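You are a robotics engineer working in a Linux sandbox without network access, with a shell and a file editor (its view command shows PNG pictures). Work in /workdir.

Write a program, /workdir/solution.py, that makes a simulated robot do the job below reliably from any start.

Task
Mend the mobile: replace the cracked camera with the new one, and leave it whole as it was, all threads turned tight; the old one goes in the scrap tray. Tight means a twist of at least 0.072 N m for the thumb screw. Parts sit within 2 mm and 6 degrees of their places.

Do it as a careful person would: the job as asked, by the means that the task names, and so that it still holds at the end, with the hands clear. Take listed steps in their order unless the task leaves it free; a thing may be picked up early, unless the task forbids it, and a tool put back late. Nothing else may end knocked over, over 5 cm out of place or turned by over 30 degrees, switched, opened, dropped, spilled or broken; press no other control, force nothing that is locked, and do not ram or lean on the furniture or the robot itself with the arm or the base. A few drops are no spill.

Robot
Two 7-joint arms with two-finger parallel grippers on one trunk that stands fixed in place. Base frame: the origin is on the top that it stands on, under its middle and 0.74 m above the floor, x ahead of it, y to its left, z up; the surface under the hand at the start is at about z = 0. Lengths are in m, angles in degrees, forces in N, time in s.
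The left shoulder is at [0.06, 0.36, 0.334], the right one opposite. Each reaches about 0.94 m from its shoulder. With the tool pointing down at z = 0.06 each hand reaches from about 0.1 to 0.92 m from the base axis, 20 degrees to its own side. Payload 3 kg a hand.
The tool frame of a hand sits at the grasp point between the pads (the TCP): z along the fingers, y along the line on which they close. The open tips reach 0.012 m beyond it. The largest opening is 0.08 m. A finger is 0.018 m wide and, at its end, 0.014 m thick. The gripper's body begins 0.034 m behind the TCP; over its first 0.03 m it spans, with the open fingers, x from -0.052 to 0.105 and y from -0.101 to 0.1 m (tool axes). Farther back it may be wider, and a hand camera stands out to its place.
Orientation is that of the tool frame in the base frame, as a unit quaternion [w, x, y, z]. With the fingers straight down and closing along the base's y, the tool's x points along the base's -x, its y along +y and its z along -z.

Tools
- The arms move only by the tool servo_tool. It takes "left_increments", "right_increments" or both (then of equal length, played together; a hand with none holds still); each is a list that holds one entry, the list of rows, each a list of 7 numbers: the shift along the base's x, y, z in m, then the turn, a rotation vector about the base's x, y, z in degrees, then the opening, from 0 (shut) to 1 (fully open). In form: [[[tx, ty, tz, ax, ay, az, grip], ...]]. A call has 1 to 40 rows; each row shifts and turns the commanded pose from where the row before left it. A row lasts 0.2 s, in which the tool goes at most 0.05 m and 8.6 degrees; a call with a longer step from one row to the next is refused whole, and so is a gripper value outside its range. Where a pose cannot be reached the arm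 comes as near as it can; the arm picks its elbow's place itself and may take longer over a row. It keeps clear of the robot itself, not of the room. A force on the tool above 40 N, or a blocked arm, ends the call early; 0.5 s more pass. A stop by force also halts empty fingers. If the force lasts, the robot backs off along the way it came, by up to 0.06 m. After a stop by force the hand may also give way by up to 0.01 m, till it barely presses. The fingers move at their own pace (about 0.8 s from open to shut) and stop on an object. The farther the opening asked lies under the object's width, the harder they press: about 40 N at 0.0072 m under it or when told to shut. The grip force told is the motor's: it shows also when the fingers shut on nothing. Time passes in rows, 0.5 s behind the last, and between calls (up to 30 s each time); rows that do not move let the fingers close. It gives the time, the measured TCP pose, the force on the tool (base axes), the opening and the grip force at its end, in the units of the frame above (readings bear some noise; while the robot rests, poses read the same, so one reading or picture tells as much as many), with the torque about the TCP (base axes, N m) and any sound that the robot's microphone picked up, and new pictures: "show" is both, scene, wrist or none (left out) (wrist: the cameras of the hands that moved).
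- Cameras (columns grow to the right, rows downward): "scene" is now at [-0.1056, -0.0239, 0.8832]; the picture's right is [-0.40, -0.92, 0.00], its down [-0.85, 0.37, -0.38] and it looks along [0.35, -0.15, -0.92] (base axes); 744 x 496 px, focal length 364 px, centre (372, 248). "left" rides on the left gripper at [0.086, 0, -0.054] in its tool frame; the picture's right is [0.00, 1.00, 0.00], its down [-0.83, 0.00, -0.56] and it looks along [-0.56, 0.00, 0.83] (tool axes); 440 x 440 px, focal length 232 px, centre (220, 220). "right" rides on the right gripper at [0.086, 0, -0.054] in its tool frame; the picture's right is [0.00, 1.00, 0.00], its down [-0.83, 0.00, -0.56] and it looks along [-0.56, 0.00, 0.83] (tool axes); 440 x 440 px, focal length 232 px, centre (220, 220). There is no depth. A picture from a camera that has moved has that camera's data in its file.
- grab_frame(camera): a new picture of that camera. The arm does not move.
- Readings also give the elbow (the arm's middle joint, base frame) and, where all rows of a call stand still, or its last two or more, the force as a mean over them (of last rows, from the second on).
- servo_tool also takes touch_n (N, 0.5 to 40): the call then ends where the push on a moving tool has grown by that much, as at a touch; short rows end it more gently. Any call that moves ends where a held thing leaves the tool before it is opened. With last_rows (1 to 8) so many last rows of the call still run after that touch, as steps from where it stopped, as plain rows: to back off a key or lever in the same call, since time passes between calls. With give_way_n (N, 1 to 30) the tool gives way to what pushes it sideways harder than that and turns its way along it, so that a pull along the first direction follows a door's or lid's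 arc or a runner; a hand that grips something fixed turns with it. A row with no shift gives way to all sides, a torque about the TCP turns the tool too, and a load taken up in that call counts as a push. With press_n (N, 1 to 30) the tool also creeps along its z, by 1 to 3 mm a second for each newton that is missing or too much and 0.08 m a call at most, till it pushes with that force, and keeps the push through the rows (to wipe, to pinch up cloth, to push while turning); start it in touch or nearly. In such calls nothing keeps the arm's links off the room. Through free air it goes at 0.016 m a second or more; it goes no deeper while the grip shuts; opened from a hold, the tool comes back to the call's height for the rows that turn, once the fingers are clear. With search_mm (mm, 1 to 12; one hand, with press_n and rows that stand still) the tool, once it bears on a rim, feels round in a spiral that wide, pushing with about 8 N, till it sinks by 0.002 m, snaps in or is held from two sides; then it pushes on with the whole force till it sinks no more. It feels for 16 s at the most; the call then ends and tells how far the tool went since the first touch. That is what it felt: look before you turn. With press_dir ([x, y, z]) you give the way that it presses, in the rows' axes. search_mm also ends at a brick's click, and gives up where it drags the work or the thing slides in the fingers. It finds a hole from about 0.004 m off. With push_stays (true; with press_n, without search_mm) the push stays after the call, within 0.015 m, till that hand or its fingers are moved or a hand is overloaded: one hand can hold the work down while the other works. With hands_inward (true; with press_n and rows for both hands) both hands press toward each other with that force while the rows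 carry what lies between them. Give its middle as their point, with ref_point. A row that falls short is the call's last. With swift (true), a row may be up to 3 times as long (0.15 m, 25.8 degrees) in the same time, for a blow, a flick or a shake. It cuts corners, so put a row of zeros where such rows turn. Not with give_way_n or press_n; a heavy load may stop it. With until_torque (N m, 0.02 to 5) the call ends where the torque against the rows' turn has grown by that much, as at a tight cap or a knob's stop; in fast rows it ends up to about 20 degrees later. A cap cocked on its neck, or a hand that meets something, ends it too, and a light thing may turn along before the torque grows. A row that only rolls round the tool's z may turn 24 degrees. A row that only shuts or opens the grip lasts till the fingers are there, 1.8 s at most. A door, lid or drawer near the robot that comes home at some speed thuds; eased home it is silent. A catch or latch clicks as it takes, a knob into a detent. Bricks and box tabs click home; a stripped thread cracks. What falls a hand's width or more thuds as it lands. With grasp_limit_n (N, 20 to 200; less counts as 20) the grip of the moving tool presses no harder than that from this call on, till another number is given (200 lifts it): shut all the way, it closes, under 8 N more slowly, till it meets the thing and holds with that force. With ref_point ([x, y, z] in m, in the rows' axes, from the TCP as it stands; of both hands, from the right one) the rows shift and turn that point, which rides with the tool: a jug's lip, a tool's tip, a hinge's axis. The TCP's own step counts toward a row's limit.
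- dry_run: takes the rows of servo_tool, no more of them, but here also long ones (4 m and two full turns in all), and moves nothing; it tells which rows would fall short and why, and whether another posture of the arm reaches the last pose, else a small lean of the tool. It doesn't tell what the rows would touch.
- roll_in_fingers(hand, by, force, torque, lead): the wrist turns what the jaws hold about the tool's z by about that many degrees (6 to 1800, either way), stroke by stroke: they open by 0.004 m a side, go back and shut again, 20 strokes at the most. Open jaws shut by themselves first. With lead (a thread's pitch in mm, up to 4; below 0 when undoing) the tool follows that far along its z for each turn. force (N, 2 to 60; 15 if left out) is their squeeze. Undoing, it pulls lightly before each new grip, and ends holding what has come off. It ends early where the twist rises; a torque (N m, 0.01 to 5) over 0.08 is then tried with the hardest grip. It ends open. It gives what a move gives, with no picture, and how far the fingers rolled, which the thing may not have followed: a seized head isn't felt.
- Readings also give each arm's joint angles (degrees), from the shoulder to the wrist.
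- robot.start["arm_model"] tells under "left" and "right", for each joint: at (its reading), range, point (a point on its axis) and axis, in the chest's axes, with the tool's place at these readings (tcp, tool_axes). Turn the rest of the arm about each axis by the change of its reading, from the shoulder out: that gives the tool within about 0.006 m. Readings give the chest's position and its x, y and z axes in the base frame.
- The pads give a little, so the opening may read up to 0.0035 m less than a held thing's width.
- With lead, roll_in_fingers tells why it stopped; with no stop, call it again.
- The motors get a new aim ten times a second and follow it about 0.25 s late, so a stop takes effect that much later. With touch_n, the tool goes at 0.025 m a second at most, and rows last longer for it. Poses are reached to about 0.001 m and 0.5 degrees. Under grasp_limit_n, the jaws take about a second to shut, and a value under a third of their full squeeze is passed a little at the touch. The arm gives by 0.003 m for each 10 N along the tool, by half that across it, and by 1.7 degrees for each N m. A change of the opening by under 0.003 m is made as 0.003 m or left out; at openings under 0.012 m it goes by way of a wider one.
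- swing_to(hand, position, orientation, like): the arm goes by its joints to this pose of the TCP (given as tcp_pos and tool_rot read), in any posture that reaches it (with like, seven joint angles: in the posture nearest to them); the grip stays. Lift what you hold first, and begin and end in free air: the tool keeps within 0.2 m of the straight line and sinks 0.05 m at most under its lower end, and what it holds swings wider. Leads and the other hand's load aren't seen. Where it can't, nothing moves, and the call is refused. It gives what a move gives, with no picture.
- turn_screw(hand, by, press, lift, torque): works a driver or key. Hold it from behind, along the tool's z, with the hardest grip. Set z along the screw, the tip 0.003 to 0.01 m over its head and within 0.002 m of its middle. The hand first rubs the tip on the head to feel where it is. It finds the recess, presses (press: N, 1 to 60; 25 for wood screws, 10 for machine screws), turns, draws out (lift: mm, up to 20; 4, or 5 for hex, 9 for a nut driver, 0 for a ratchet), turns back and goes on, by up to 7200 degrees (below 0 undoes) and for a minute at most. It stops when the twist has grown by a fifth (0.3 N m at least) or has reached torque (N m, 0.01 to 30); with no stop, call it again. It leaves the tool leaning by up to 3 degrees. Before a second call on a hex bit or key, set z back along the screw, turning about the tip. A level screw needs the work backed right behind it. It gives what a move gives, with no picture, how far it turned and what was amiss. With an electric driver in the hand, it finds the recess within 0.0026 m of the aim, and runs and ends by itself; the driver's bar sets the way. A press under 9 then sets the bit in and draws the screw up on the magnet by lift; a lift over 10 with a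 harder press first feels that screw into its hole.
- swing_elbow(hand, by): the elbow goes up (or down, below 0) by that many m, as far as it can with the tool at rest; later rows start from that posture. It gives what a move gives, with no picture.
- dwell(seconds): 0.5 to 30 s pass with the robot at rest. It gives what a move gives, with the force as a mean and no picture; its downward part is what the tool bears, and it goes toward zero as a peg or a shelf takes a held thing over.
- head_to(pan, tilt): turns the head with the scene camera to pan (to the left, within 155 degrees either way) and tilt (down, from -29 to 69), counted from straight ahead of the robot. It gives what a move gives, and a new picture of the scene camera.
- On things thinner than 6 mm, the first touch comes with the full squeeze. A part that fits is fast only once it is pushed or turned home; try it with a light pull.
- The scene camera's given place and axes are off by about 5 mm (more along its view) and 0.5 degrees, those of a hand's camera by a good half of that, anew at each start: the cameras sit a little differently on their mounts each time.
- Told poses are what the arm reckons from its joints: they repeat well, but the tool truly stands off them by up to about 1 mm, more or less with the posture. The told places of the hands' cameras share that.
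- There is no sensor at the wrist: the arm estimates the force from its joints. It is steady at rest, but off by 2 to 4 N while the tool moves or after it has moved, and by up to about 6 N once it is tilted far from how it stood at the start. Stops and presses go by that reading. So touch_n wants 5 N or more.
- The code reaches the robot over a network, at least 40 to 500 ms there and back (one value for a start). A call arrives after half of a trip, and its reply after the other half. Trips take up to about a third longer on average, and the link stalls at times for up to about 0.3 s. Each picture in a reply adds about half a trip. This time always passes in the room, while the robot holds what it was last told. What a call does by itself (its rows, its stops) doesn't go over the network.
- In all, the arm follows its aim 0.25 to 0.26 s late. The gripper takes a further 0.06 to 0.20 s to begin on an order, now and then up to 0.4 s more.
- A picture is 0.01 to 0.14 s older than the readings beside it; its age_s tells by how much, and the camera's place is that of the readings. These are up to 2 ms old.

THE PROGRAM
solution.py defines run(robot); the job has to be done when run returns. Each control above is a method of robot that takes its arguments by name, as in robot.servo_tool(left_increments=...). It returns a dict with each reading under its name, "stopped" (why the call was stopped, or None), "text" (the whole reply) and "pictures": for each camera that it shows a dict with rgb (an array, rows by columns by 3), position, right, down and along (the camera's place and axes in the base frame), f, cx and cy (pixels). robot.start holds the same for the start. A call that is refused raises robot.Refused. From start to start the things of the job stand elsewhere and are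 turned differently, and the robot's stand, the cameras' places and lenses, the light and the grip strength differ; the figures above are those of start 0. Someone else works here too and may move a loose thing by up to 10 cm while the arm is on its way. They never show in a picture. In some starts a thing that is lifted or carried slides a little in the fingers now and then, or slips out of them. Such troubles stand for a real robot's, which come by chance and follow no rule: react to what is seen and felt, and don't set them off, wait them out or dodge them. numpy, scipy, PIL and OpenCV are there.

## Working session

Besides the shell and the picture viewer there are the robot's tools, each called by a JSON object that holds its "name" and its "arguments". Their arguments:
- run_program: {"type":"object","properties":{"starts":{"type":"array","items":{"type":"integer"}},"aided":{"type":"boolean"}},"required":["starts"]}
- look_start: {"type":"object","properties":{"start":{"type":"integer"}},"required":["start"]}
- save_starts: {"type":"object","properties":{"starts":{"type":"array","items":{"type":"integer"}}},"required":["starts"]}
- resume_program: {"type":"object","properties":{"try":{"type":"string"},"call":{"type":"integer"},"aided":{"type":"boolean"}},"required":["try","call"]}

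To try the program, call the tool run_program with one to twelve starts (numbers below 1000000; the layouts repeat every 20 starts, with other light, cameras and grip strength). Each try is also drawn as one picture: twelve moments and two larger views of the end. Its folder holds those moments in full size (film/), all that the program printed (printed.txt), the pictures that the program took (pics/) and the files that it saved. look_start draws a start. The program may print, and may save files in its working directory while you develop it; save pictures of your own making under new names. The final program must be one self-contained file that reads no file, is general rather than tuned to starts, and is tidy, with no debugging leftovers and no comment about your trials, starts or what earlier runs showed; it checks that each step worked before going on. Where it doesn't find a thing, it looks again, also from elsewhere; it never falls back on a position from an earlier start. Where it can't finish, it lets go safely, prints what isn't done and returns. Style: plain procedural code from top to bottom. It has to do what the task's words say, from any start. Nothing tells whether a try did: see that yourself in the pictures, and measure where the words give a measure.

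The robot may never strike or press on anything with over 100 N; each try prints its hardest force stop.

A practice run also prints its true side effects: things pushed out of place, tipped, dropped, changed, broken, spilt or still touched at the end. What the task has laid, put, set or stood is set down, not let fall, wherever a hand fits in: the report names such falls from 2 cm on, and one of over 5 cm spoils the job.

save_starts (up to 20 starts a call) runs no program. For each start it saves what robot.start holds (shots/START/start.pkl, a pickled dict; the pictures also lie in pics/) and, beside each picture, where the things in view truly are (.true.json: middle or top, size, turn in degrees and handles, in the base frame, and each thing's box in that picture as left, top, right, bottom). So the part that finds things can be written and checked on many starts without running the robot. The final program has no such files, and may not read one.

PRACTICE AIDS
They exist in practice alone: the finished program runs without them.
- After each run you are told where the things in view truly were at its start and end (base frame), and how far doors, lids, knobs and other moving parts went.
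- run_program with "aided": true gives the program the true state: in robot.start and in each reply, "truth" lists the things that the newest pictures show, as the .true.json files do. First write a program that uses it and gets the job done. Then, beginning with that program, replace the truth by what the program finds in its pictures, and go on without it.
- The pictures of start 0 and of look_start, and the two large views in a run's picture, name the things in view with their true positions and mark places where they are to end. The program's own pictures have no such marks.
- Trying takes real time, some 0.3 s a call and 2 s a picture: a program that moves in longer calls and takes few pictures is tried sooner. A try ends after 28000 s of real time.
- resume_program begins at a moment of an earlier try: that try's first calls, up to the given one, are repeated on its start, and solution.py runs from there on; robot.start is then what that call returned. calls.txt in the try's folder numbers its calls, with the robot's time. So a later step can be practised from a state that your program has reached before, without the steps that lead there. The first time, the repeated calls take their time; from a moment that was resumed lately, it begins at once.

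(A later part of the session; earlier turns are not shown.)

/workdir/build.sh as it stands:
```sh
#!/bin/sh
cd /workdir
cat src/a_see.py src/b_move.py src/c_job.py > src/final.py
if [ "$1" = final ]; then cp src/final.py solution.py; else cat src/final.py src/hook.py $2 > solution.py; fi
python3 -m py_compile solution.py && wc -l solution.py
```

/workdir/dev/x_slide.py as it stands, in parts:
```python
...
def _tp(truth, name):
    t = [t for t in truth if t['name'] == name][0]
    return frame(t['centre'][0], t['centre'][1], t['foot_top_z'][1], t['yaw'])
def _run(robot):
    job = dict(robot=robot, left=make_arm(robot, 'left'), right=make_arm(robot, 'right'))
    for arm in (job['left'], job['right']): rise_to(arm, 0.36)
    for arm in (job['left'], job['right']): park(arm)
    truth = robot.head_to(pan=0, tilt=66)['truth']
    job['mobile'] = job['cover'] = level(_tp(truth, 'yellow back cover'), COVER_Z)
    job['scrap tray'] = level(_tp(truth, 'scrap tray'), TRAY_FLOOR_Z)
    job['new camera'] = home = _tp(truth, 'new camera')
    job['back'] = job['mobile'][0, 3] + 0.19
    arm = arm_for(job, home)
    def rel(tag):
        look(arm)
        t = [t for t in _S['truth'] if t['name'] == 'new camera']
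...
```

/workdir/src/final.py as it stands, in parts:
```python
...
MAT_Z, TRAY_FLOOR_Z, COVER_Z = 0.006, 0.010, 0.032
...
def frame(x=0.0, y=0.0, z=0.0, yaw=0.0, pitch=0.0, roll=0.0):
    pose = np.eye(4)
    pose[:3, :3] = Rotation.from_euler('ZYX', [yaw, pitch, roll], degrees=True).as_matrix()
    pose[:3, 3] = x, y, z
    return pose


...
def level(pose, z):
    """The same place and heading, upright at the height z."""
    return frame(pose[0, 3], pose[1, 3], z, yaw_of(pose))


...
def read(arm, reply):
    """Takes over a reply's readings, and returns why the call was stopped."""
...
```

{"name": "run_program", "arguments": {"starts": [25,22,24,26,27,28,30,32,33,35,36,37], "aided": true}}

```text
start 25: the program ran to its end; ended at 8 s after 5 calls; force stops 0; side effects: none; picture: runs/017_start25/film.png
truly, at the start (base frame, m): new camera middle [0.204, -0.112, 0.013], turned -80.0 degrees; yellow back cover middle [0.295, 0.03, 0.023], turned -90.0 degrees; thumb screw middle [0.295, 0.086, 0.032], turned -90.0 degrees; thumb screw middle [0.295, -0.025, 0.032], turned -90.0 degrees; scrap top [0.375, -0.19, 0.01], turned -90.0 degrees; rugged mobile leaflet middle [0.588, 0.023, 0.133], turned -90.0 degrees; scrap tray middle [0.375, -0.19, 0.017], turned -90.0 degrees; teal work mat middle [0.31, 0.03, 0.008], turned -90.0 degrees
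truly, at the end (base frame, m): new camera middle [0.204, -0.112, 0.013], turned -80.0 degrees; yellow back cover middle [0.295, 0.03, 0.023], turned -90.0 degrees; thumb screw middle [0.295, 0.086, 0.032], turned -90.0 degrees; thumb screw middle [0.295, -0.025, 0.032], turned -90.0 degrees; scrap top [0.375, -0.19, 0.01], turned -90.0 degrees
Traceback (most recent call last):
  File "solution.py", line 958, in run
    _run(_Proxy(robot))
    ~~~~^^^^^^^^^^^^^^^
  File "solution.py", line 975, in _run
    job['scrap tray'] = level(_tp(truth, 'scrap tray'), TRAY_FLOOR_Z)
                              ~~~^^^^^^^^^^^^^^^^^^^^^
  File "solution.py", line 967, in _tp
    t = [t for t in truth if t['name'] == name][0]
        ~~~~~~~~~~~~~~~~~~~~~~~~~~~~~~~~~~~~~~~^^^
IndexError: list index out of range

start 22: the program ran to its end; ended at 8 s after 5 calls; force stops 0; side effects: none; picture: runs/017_start22/film.png
truly, at the start (base frame, m): new camera middle [0.271, -0.042, 0.013], turned -91.0 degrees; yellow back cover middle [0.345, -0.02, 0.023], turned -90.0 degrees; thumb screw middle [0.345, 0.036, 0.032], turned -90.0 degrees; scrap top [0.303, -0.154, 0.01], turned -82.0 degrees; rugged mobile leaflet middle [0.634, -0.018, 0.133], turned -91.0 degrees; scrap tray middle [0.303, -0.154, 0.017], turned -82.0 degrees; rugged mobile middle [0.345, -0.02, 0.018], turned -90.0 degrees; teal work mat middle [0.36, -0.02, 0.008], turned -90.0 degrees
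truly, at the end (base frame, m): new camera middle [0.271, -0.042, 0.013], turned -91.0 degrees; yellow back cover middle [0.345, -0.02, 0.023], turned -90.0 degrees; thumb screw middle [0.345, 0.036, 0.032], turned -90.0 degrees; thumb screw middle [0.345, -0.075, 0.032], turned -90.0 degrees; scrap top [0.303, -0.154, 0.01], turned -82.0 degrees
Traceback (most recent call last):
  File "solution.py", line 958, in run
    _run(_Proxy(robot))
    ~~~~^^^^^^^^^^^^^^^
  File "solution.py", line 975, in _run
    job['scrap tray'] = level(_tp(truth, 'scrap tray'), TRAY_FLOOR_Z)
                              ~~~^^^^^^^^^^^^^^^^^^^^^
  File "solution.py", line 967, in _tp
    t = [t for t in truth if t['name'] == name][0]
        ~~~~~~~~~~~~~~~~~~~~~~~~~~~~~~~~~~~~~~~^^^
IndexError: list index out of range

start 24: the program ran to its end; ended at 7 s after 5 calls; force stops 0; side effects: none; picture: runs/017_start24/film.png
truly, at the start (base frame, m): new camera middle [0.2, -0.007, 0.013], turned 50.0 degrees; yellow back cover middle [0.295, 0.08, 0.023], turned -90.0 degrees; thumb screw middle [0.295, 0.136, 0.032], turned -90.0 degrees; thumb screw middle [0.295, 0.025, 0.032], turned -90.0 degrees; scrap top [0.375, -0.14, 0.01], turned -90.0 degrees; rugged mobile leaflet middle [0.576, 0.094, 0.133], turned -89.0 degrees; scrap tray middle [0.375, -0.14, 0.017], turned -90.0 degrees; teal work mat middle [0.31, 0.08, 0.008], turned -90.0 degrees; rugged mobile middle [0.295, 0.08, 0.018], turned -90.0 degrees
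truly, at the end (base frame, m): new camera middle [0.2, -0.007, 0.013], turned 50.0 degrees; yellow back cover middle [0.295, 0.08, 0.023], turned -90.0 degrees; thumb screw middle [0.295, 0.025, 0.032], turned -90.0 degrees; scrap top [0.375, -0.14, 0.01], turned -90.0 degrees
Traceback (most recent call last):
  File "solution.py", line 958, in run
    _run(_Proxy(robot))
    ~~~~^^^^^^^^^^^^^^^
  File "solution.py", line 975, in _run
    job['scrap tray'] = level(_tp(truth, 'scrap tray'), TRAY_FLOOR_Z)
                              ~~~^^^^^^^^^^^^^^^^^^^^^
  File "solution.py", line 967, in _tp
    t = [t for t in truth if t['name'] == name][0]
        ~~~~~~~~~~~~~~~~~~~~~~~~~~~~~~~~~~~~~~~^^^
IndexError: list index out of range

start 26: the program ran to its end; ended at 6 s after 5 calls; force stops 0; side effects: none; picture: runs/017_start26/film.png
truly, at the start (base frame, m): new camera middle [0.241, -0.153, 0.013], turned 150.0 degrees; yellow back cover middle [0.295, 0.03, 0.023], turned -90.0 degrees; thumb screw middle [0.295, 0.086, 0.032], turned -90.0 degrees; thumb screw middle [0.295, -0.025, 0.032], turned -90.0 degrees; scrap top [0.375, -0.19, 0.01], turned -90.0 degrees; rugged mobile leaflet middle [0.584, 0.068, 0.133], turned -92.0 degrees; scrap tray middle [0.375, -0.19, 0.017], turned -90.0 degrees; teal work mat middle [0.31, 0.03, 0.008], turned -90.0 degrees; rugged mobile middle [0.295, 0.03, 0.018], turned -90.0 degrees
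truly, at the end (base frame, m): new camera middle [0.241, -0.153, 0.013], turned 150.0 degrees; yellow back cover middle [0.295, 0.03, 0.023], turned -90.0 degrees; thumb screw middle [0.295, 0.086, 0.032], turned -90.0 degrees; thumb screw middle [0.295, -0.025, 0.032], turned -90.0 degrees; scrap top [0.375, -0.19, 0.01], turned -90.0 degrees
Traceback (most recent call last):
  File "solution.py", line 958, in run
    _run(_Proxy(robot))
    ~~~~^^^^^^^^^^^^^^^
  File "solution.py", line 975, in _run
    job['scrap tray'] = level(_tp(truth, 'scrap tray'), TRAY_FLOOR_Z)
                              ~~~^^^^^^^^^^^^^^^^^^^^^
  File "solution.py", line 967, in _tp
    t = [t for t in truth if t['name'] == name][0]
        ~~~~~~~~~~~~~~~~~~~~~~~~~~~~~~~~~~~~~~~^^^
IndexError: list index out of range

start 27: the program ran to its end; ended at 8 s after 5 calls; force stops 0; side effects: none; picture: runs/017_start27/film.png
truly, at the start (base frame, m): new camera middle [0.192, -0.084, 0.013], turned -132.0 degrees; yellow back cover middle [0.295, -0.02, 0.023], turned -90.0 degrees; scrap top [0.165, -0.209, 0.01], turned 30.0 degrees; rugged mobile leaflet middle [0.578, -0.037, 0.133], turned -91.0 degrees; teal work mat middle [0.31, -0.02, 0.008], turned -90.0 degrees
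truly, at the end (base frame, m): new camera middle [0.192, -0.084, 0.013], turned -132.0 degrees; yellow back cover middle [0.295, -0.02, 0.023], turned -90.0 degrees; thumb screw middle [0.295, -0.075, 0.032], turned -90.0 degrees; scrap top [0.165, -0.209, 0.01], turned 30.0 degrees
Traceback (most recent call last):
  File "solution.py", line 958, in run
    _run(_Proxy(robot))
    ~~~~^^^^^^^^^^^^^^^
  File "solution.py", line 975, in _run
    job['scrap tray'] = level(_tp(truth, 'scrap tray'), TRAY_FLOOR_Z)
                              ~~~^^^^^^^^^^^^^^^^^^^^^
  File "solution.py", line 967, in _tp
    t = [t for t in truth if t['name'] == name][0]
        ~~~~~~~~~~~~~~~~~~~~~~~~~~~~~~~~~~~~~~~^^^
IndexError: list index out of range

start 28: the program ran to its end; ended at 7 s after 5 calls; force stops 0; side effects: none; picture: runs/017_start28/film.png
truly, at the start (base frame, m): new camera middle [0.304, -0.187, 0.013], turned -146.0 degrees; yellow back cover middle [0.345, 0.03, 0.023], turned -90.0 degrees; thumb screw middle [0.345, 0.086, 0.032], turned -90.0 degrees; scrap top [0.425, -0.19, 0.01], turned -90.0 degrees; rugged mobile leaflet middle [0.632, 0.037, 0.133], turned -91.0 degrees; teal work mat middle [0.36, 0.03, 0.008], turned -90.0 degrees; rugged mobile middle [0.345, 0.03, 0.018], turned -90.0 degrees; scrap tray middle [0.425, -0.19, 0.017], turned -90.0 degrees
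truly, at the end (base frame, m): new camera middle [0.304, -0.187, 0.013], turned -146.0 degrees; yellow back cover middle [0.345, 0.03, 0.023], turned -90.0 degrees; thumb screw middle [0.345, -0.025, 0.032], turned -90.0 degrees; scrap top [0.425, -0.19, 0.01], turned -90.0 degrees
Traceback (most recent call last):
  File "solution.py", line 958, in run
    _run(_Proxy(robot))
    ~~~~^^^^^^^^^^^^^^^
  File "solution.py", line 975, in _run
    job['scrap tray'] = level(_tp(truth, 'scrap tray'), TRAY_FLOOR_Z)
                              ~~~^^^^^^^^^^^^^^^^^^^^^
  File "solution.py", line 967, in _tp
    t = [t for t in truth if t['name'] == name][0]
        ~~~~~~~~~~~~~~~~~~~~~~~~~~~~~~~~~~~~~~~^^^
IndexError: list index out of range

start 30: the program ran to its end; ended at 8 s after 5 calls; force stops 0; side effects: none; picture: runs/017_start30/film.png
truly, at the start (base frame, m): new camera middle [0.254, -0.102, 0.013], turned -179.0 degrees; yellow back cover middle [0.295, 0.03, 0.023], turned -90.0 degrees; scrap top [0.23, -0.195, 0.01], turned 170.0 degrees; rugged mobile leaflet middle [0.575, 0.03, 0.133], turned -90.0 degrees; scrap tray middle [0.23, -0.195, 0.017], turned 170.0 degrees; rugged mobile middle [0.295, 0.03, 0.018], turned -90.0 degrees; teal work mat middle [0.31, 0.03, 0.008], turned -90.0 degrees
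truly, at the end (base frame, m): new camera middle [0.254, -0.102, 0.013], turned -179.0 degrees; yellow back cover middle [0.295, 0.03, 0.023], turned -90.0 degrees; thumb screw middle [0.295, -0.025, 0.032], turned -90.0 degrees; scrap top [0.23, -0.195, 0.01], turned 170.0 degrees
Traceback (most recent call last):
  File "solution.py", line 958, in run
    _run(_Proxy(robot))
    ~~~~^^^^^^^^^^^^^^^
  File "solution.py", line 975, in _run
    job['scrap tray'] = level(_tp(truth, 'scrap tray'), TRAY_FLOOR_Z)
                              ~~~^^^^^^^^^^^^^^^^^^^^^
  File "solution.py", line 967, in _tp
    t = [t for t in truth if t['name'] == name][0]
        ~~~~~~~~~~~~~~~~~~~~~~~~~~~~~~~~~~~~~~~^^^
IndexError: list index out of range

start 32: the program ran to its end; ended at 7 s after 5 calls; force stops 0; side effects: none; picture: runs/017_start32/film.png
truly, at the start (base frame, m): new camera middle [0.283, -0.002, 0.013], turned -99.0 degrees; yellow back cover middle [0.345, 0.03, 0.023], turned -90.0 degrees; scrap top [0.351, -0.202, 0.01], turned 165.0 degrees; rugged mobile leaflet middle [0.63, 0.032, 0.133], turned -91.0 degrees; scrap tray middle [0.351, -0.202, 0.017], turned 165.0 degrees; rugged mobile middle [0.345, 0.03, 0.018], turned -90.0 degrees; teal work mat middle [0.36, 0.03, 0.008], turned -90.0 degrees
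truly, at the end (base frame, m): new camera middle [0.283, -0.002, 0.013], turned -99.0 degrees; yellow back cover middle [0.345, 0.03, 0.023], turned -90.0 degrees; thumb screw middle [0.345, -0.025, 0.032], turned -90.0 degrees; scrap top [0.351, -0.202, 0.01], turned 165.0 degrees
Traceback (most recent call last):
  File "solution.py", line 958, in run
    _run(_Proxy(robot))
    ~~~~^^^^^^^^^^^^^^^
  File "solution.py", line 975, in _run
    job['scrap tray'] = level(_tp(truth, 'scrap tray'), TRAY_FLOOR_Z)
                              ~~~^^^^^^^^^^^^^^^^^^^^^
  File "solution.py", line 967, in _tp
    t = [t for t in truth if t['name'] == name][0]
        ~~~~~~~~~~~~~~~~~~~~~~~~~~~~~~~~~~~~~~~^^^
IndexError: list index out of range

start 33: the program ran to its end; ended at 6 s after 5 calls; force stops 0; side effects: none; picture: runs/017_start33/film.png
truly, at the start (base frame, m): new camera middle [0.255, -0.166, 0.013], turned -139.0 degrees; yellow back cover middle [0.295, 0.08, 0.023], turned -90.0 degrees; thumb screw middle [0.295, 0.136, 0.032], turned -90.0 degrees; thumb screw middle [0.295, 0.025, 0.032], turned -90.0 degrees; scrap top [0.375, -0.14, 0.01], turned -90.0 degrees; rugged mobile leaflet middle [0.584, 0.063, 0.133], turned -89.0 degrees; scrap tray middle [0.375, -0.14, 0.017], turned -90.0 degrees; teal work mat middle [0.31, 0.08, 0.008], turned -90.0 degrees; rugged mobile middle [0.295, 0.08, 0.018], turned -90.0 degrees
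truly, at the end (base frame, m): new camera middle [0.255, -0.166, 0.013], turned -139.0 degrees; yellow back cover middle [0.295, 0.08, 0.023], turned -90.0 degrees; thumb screw middle [0.295, 0.136, 0.032], turned -90.0 degrees; thumb screw middle [0.295, 0.025, 0.032], turned -90.0 degrees; scrap top [0.375, -0.14, 0.01], turned -90.0 degrees
Traceback (most recent call last):
  File "solution.py", line 958, in run
    _run(_Proxy(robot))
    ~~~~^^^^^^^^^^^^^^^
  File "solution.py", line 975, in _run
    job['scrap tray'] = level(_tp(truth, 'scrap tray'), TRAY_FLOOR_Z)
                              ~~~^^^^^^^^^^^^^^^^^^^^^
  File "solution.py", line 967, in _tp
    t = [t for t in truth if t['name'] == name][0]
        ~~~~~~~~~~~~~~~~~~~~~~~~~~~~~~~~~~~~~~~^^^
IndexError: list index out of range

start 35: the program ran to its end; ended at 8 s after 5 calls; force stops 0; side effects: none; picture: runs/017_start35/film.png
truly, at the start (base frame, m): new camera middle [0.301, -0.1, 0.013], turned 69.0 degrees; yellow back cover middle [0.345, 0.03, 0.023], turned -90.0 degrees; scrap top [0.323, -0.206, 0.01], turned -150.0 degrees; rugged mobile leaflet middle [0.627, 0.046, 0.133], turned -89.0 degrees; scrap tray middle [0.323, -0.206, 0.017], turned -150.0 degrees; teal work mat middle [0.36, 0.03, 0.008], turned -90.0 degrees
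truly, at the end (base frame, m): new camera middle [0.301, -0.1, 0.013], turned 69.0 degrees; yellow back cover middle [0.345, 0.03, 0.023], turned -90.0 degrees; thumb screw middle [0.345, -0.025, 0.032], turned -90.0 degrees; scrap top [0.323, -0.206, 0.01], turned -150.0 degrees
Traceback (most recent call last):
  File "solution.py", line 958, in run
    _run(_Proxy(robot))
    ~~~~^^^^^^^^^^^^^^^
  File "solution.py", line 975, in _run
    job['scrap tray'] = level(_tp(truth, 'scrap tray'), TRAY_FLOOR_Z)
                              ~~~^^^^^^^^^^^^^^^^^^^^^
  File "solution.py", line 967, in _tp
    t = [t for t in truth if t['name'] == name][0]
        ~~~~~~~~~~~~~~~~~~~~~~~~~~~~~~~~~~~~~~~^^^
IndexError: list index out of range

start 36: the program ran to its end; ended at 10 s after 5 calls; force stops 0; side effects: none; picture: runs/017_start36/film.png
truly, at the start (base frame, m): new camera middle [0.191, -0.125, 0.013], turned -71.0 degrees; yellow back cover middle [0.295, 0.03, 0.023], turned -90.0 degrees; thumb screw middle [0.295, 0.086, 0.032], turned -90.0 degrees; thumb screw middle [0.295, -0.025, 0.032], turned -90.0 degrees; scrap top [0.375, -0.19, 0.01], turned -90.0 degrees; rugged mobile leaflet middle [0.58, 0.044, 0.133], turned -88.0 degrees; scrap tray middle [0.375, -0.19, 0.017], turned -90.0 degrees; teal work mat middle [0.31, 0.03, 0.008], turned -90.0 degrees; rugged mobile middle [0.295, 0.03, 0.018], turned -90.0 degrees
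truly, at the end (base frame, m): new camera middle [0.191, -0.125, 0.013], turned -71.0 degrees; yellow back cover middle [0.295, 0.03, 0.023], turned -90.0 degrees; thumb screw middle [0.295, 0.086, 0.032], turned -90.0 degrees; thumb screw middle [0.295, -0.025, 0.032], turned -90.0 degrees; scrap top [0.375, -0.19, 0.01], turned -90.0 degrees
Traceback (most recent call last):
  File "solution.py", line 958, in run
    _run(_Proxy(robot))
    ~~~~^^^^^^^^^^^^^^^
  File "solution.py", line 975, in _run
    job['scrap tray'] = level(_tp(truth, 'scrap tray'), TRAY_FLOOR_Z)
                              ~~~^^^^^^^^^^^^^^^^^^^^^
  File "solution.py", line 967, in _tp
    t = [t for t in truth if t['name'] == name][0]
        ~~~~~~~~~~~~~~~~~~~~~~~~~~~~~~~~~~~~~~~^^^
IndexError: list index out of range

start 37: the program ran to its end; ended at 10 s after 5 calls; force stops 0; side effects: none; picture: runs/017_start37/film.png
truly, at the start (base frame, m): new camera middle [0.221, -0.082, 0.013], turned 18.0 degrees; yellow back cover middle [0.295, 0.03, 0.023], turned -90.0 degrees; thumb screw middle [0.295, 0.086, 0.032], turned -90.0 degrees; thumb screw middle [0.295, -0.025, 0.032], turned -90.0 degrees; scrap top [0.267, -0.203, 0.01], turned 154.0 degrees; rugged mobile leaflet middle [0.581, 0.016, 0.133], turned -92.0 degrees; teal work mat middle [0.31, 0.03, 0.008], turned -90.0 degrees; scrap tray middle [0.267, -0.203, 0.017], turned 154.0 degrees; rugged mobile middle [0.295, 0.03, 0.018], turned -90.0 degrees
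truly, at the end (base frame, m): new camera middle [0.221, -0.082, 0.013], turned 18.0 degrees; yellow back cover middle [0.295, 0.03, 0.023], turned -90.0 degrees; thumb screw middle [0.295, -0.025, 0.032], turned -90.0 degrees; scrap top [0.267, -0.203, 0.01], turned 154.0 degrees
Traceback (most recent call last):
  File "solution.py", line 958, in run
    _run(_Proxy(robot))
    ~~~~^^^^^^^^^^^^^^^
  File "solution.py", line 975, in _run
    job['scrap tray'] = level(_tp(truth, 'scrap tray'), TRAY_FLOOR_Z)
                              ~~~^^^^^^^^^^^^^^^^^^^^^
  File "solution.py", line 967, in _tp
    t = [t for t in truth if t['name'] == name][0]
        ~~~~~~~~~~~~~~~~~~~~~~~~~~~~~~~~~~~~~~~^^^
IndexError: list index out of range
```

```bash
cd /workdir && python3 - <<'E'
s=open('dev/x_slide.py').read()
s=s.replace("""    job['scrap tray'] = level(_tp(truth, 'scrap tray'), TRAY_FLOOR_Z)
""","""    t = [t for t in truth if t['name'] == 'scrap'][0]
    job['scrap tray'] = frame(*t['top'], t['yaw'])
""").replace("truth = robot.head_to(pan=0, tilt=66)['truth']","truth = robot.head_to(pan=0, tilt=66)['truth'] + robot.start['truth']")
open('dev/x_slide.py','w').write(s)
E
./build.sh hook dev/x_slide.py
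```

```text
1008 solution.py
```

{"name": "run_program", "arguments": {"starts": [25], "aided": true}}

```text
start 25: the program ran to its end; ended at 103 s after 84 calls; force stops 0; side effects: none; picture: runs/018_start25/film.png
truly, at the start (base frame, m): new camera middle [0.204, -0.112, 0.013], turned -80.0 degrees; yellow back cover middle [0.295, 0.03, 0.023], turned -90.0 degrees; thumb screw middle [0.295, 0.086, 0.032], turned -90.0 degrees; thumb screw middle [0.295, -0.025, 0.032], turned -90.0 degrees; scrap top [0.375, -0.19, 0.01], turned -90.0 degrees; rugged mobile leaflet middle [0.588, 0.023, 0.133], turned -90.0 degrees; scrap tray middle [0.375, -0.19, 0.017], turned -90.0 degrees; teal work mat middle [0.31, 0.03, 0.008], turned -90.0 degrees
truly, at the end (base frame, m): new camera middle [0.203, -0.112, 0.013], turned -80.0 degrees; yellow back cover middle [0.295, 0.03, 0.023], turned -90.0 degrees; scrap top [0.375, -0.19, 0.01], turned -90.0 degrees; rugged mobile middle [0.295, 0.03, 0.018], turned -90.0 degrees; teal work mat middle [0.31, 0.03, 0.008], turned -90.0 degrees; scrap tray middle [0.375, -0.19, 0.017], turned -90.0 degrees; rugged mobile leaflet middle [0.588, 0.023, 0.133], turned -90.0 degrees
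  13.8 hover [  0.5   0.1 -44.4] tilt 0 w 0.0287 world [0.204, -0.112, 0.013]
  21.7 lifted [  0.5   0.4 -10. ] tilt 0 w 0.0171 world [0.204, -0.112, 0.046]
  24.9 carried [ 0.1 -0.2 -9.2] tilt 0 w 0.0171 world [0.258, -0.027, 0.047]
  28.0 carried [ 0.4  0.3 -9.9] tilt 0 w 0.0171 world [0.204, -0.112, 0.047]
  31.2 carried [  0.3   0.3 -10.1] tilt 0 w 0.0171 world [0.259, -0.027, 0.045]
  34.3 carried [ 0.5 -0.5 -9.7] tilt 0 w 0.0171 world [0.203, -0.112, 0.047]
  42.5 released [  0.8  -0.7 -43.6] tilt 0 w 0.0293 world [0.203, -0.112, 0.013]
  44.6 hover [ -0.1   0.5 -45.4] tilt 0 w 0.0293 world [0.203, -0.112, 0.013]
  52.0 lifted [ 0.5 -0.1 -9.8] tilt 0 w 0.0171 world [0.203, -0.112, 0.046]
  55.1 carried [ 0.7  0.2 -9.9] tilt 0 w 0.0171 world [0.259, -0.027, 0.046]
  58.2 carried [  0.   -0.2 -10. ] tilt 0 w 0.0171 world [0.203, -0.112, 0.046]
  61.4 carried [  0.8   0.4 -10. ] tilt 0 w 0.0171 world [0.258, -0.027, 0.046]
  64.5 carried [ 0.5 -0.4 -9.4] tilt 0 w 0.0171 world [0.203, -0.112, 0.046]
  72.6 released [  0.4  -0.3 -44.3] tilt 0 w 0.0293 world [0.203, -0.112, 0.013]
  74.7 hover [  0.5  -0.3 -44.3] tilt 0 w 0.0293 world [0.203, -0.112, 0.013]
  82.1 lifted [  0.   -0.3 -10. ] tilt 0 w 0.0171 world [0.203, -0.112, 0.047]
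  85.2 carried [ -0.   -0.4 -10. ] tilt 0 w 0.0171 world [0.258, -0.027, 0.047]
  88.3 carried [ -0.1  -0.3 -10.6] tilt 0 w 0.0171 world [0.203, -0.112, 0.046]
  91.4 carried [ -0.6  -0.3 -10.4] tilt 0 w 0.0171 world [0.258, -0.026, 0.047]
  94.5 carried [ -0.1  -0.2 -10.7] tilt 0 w 0.0171 world [0.203, -0.112, 0.046]
 102.8 released [ -0.3  -0.3 -44.8] tilt 0 w 0.0293 world [0.203, -0.112, 0.013]
```

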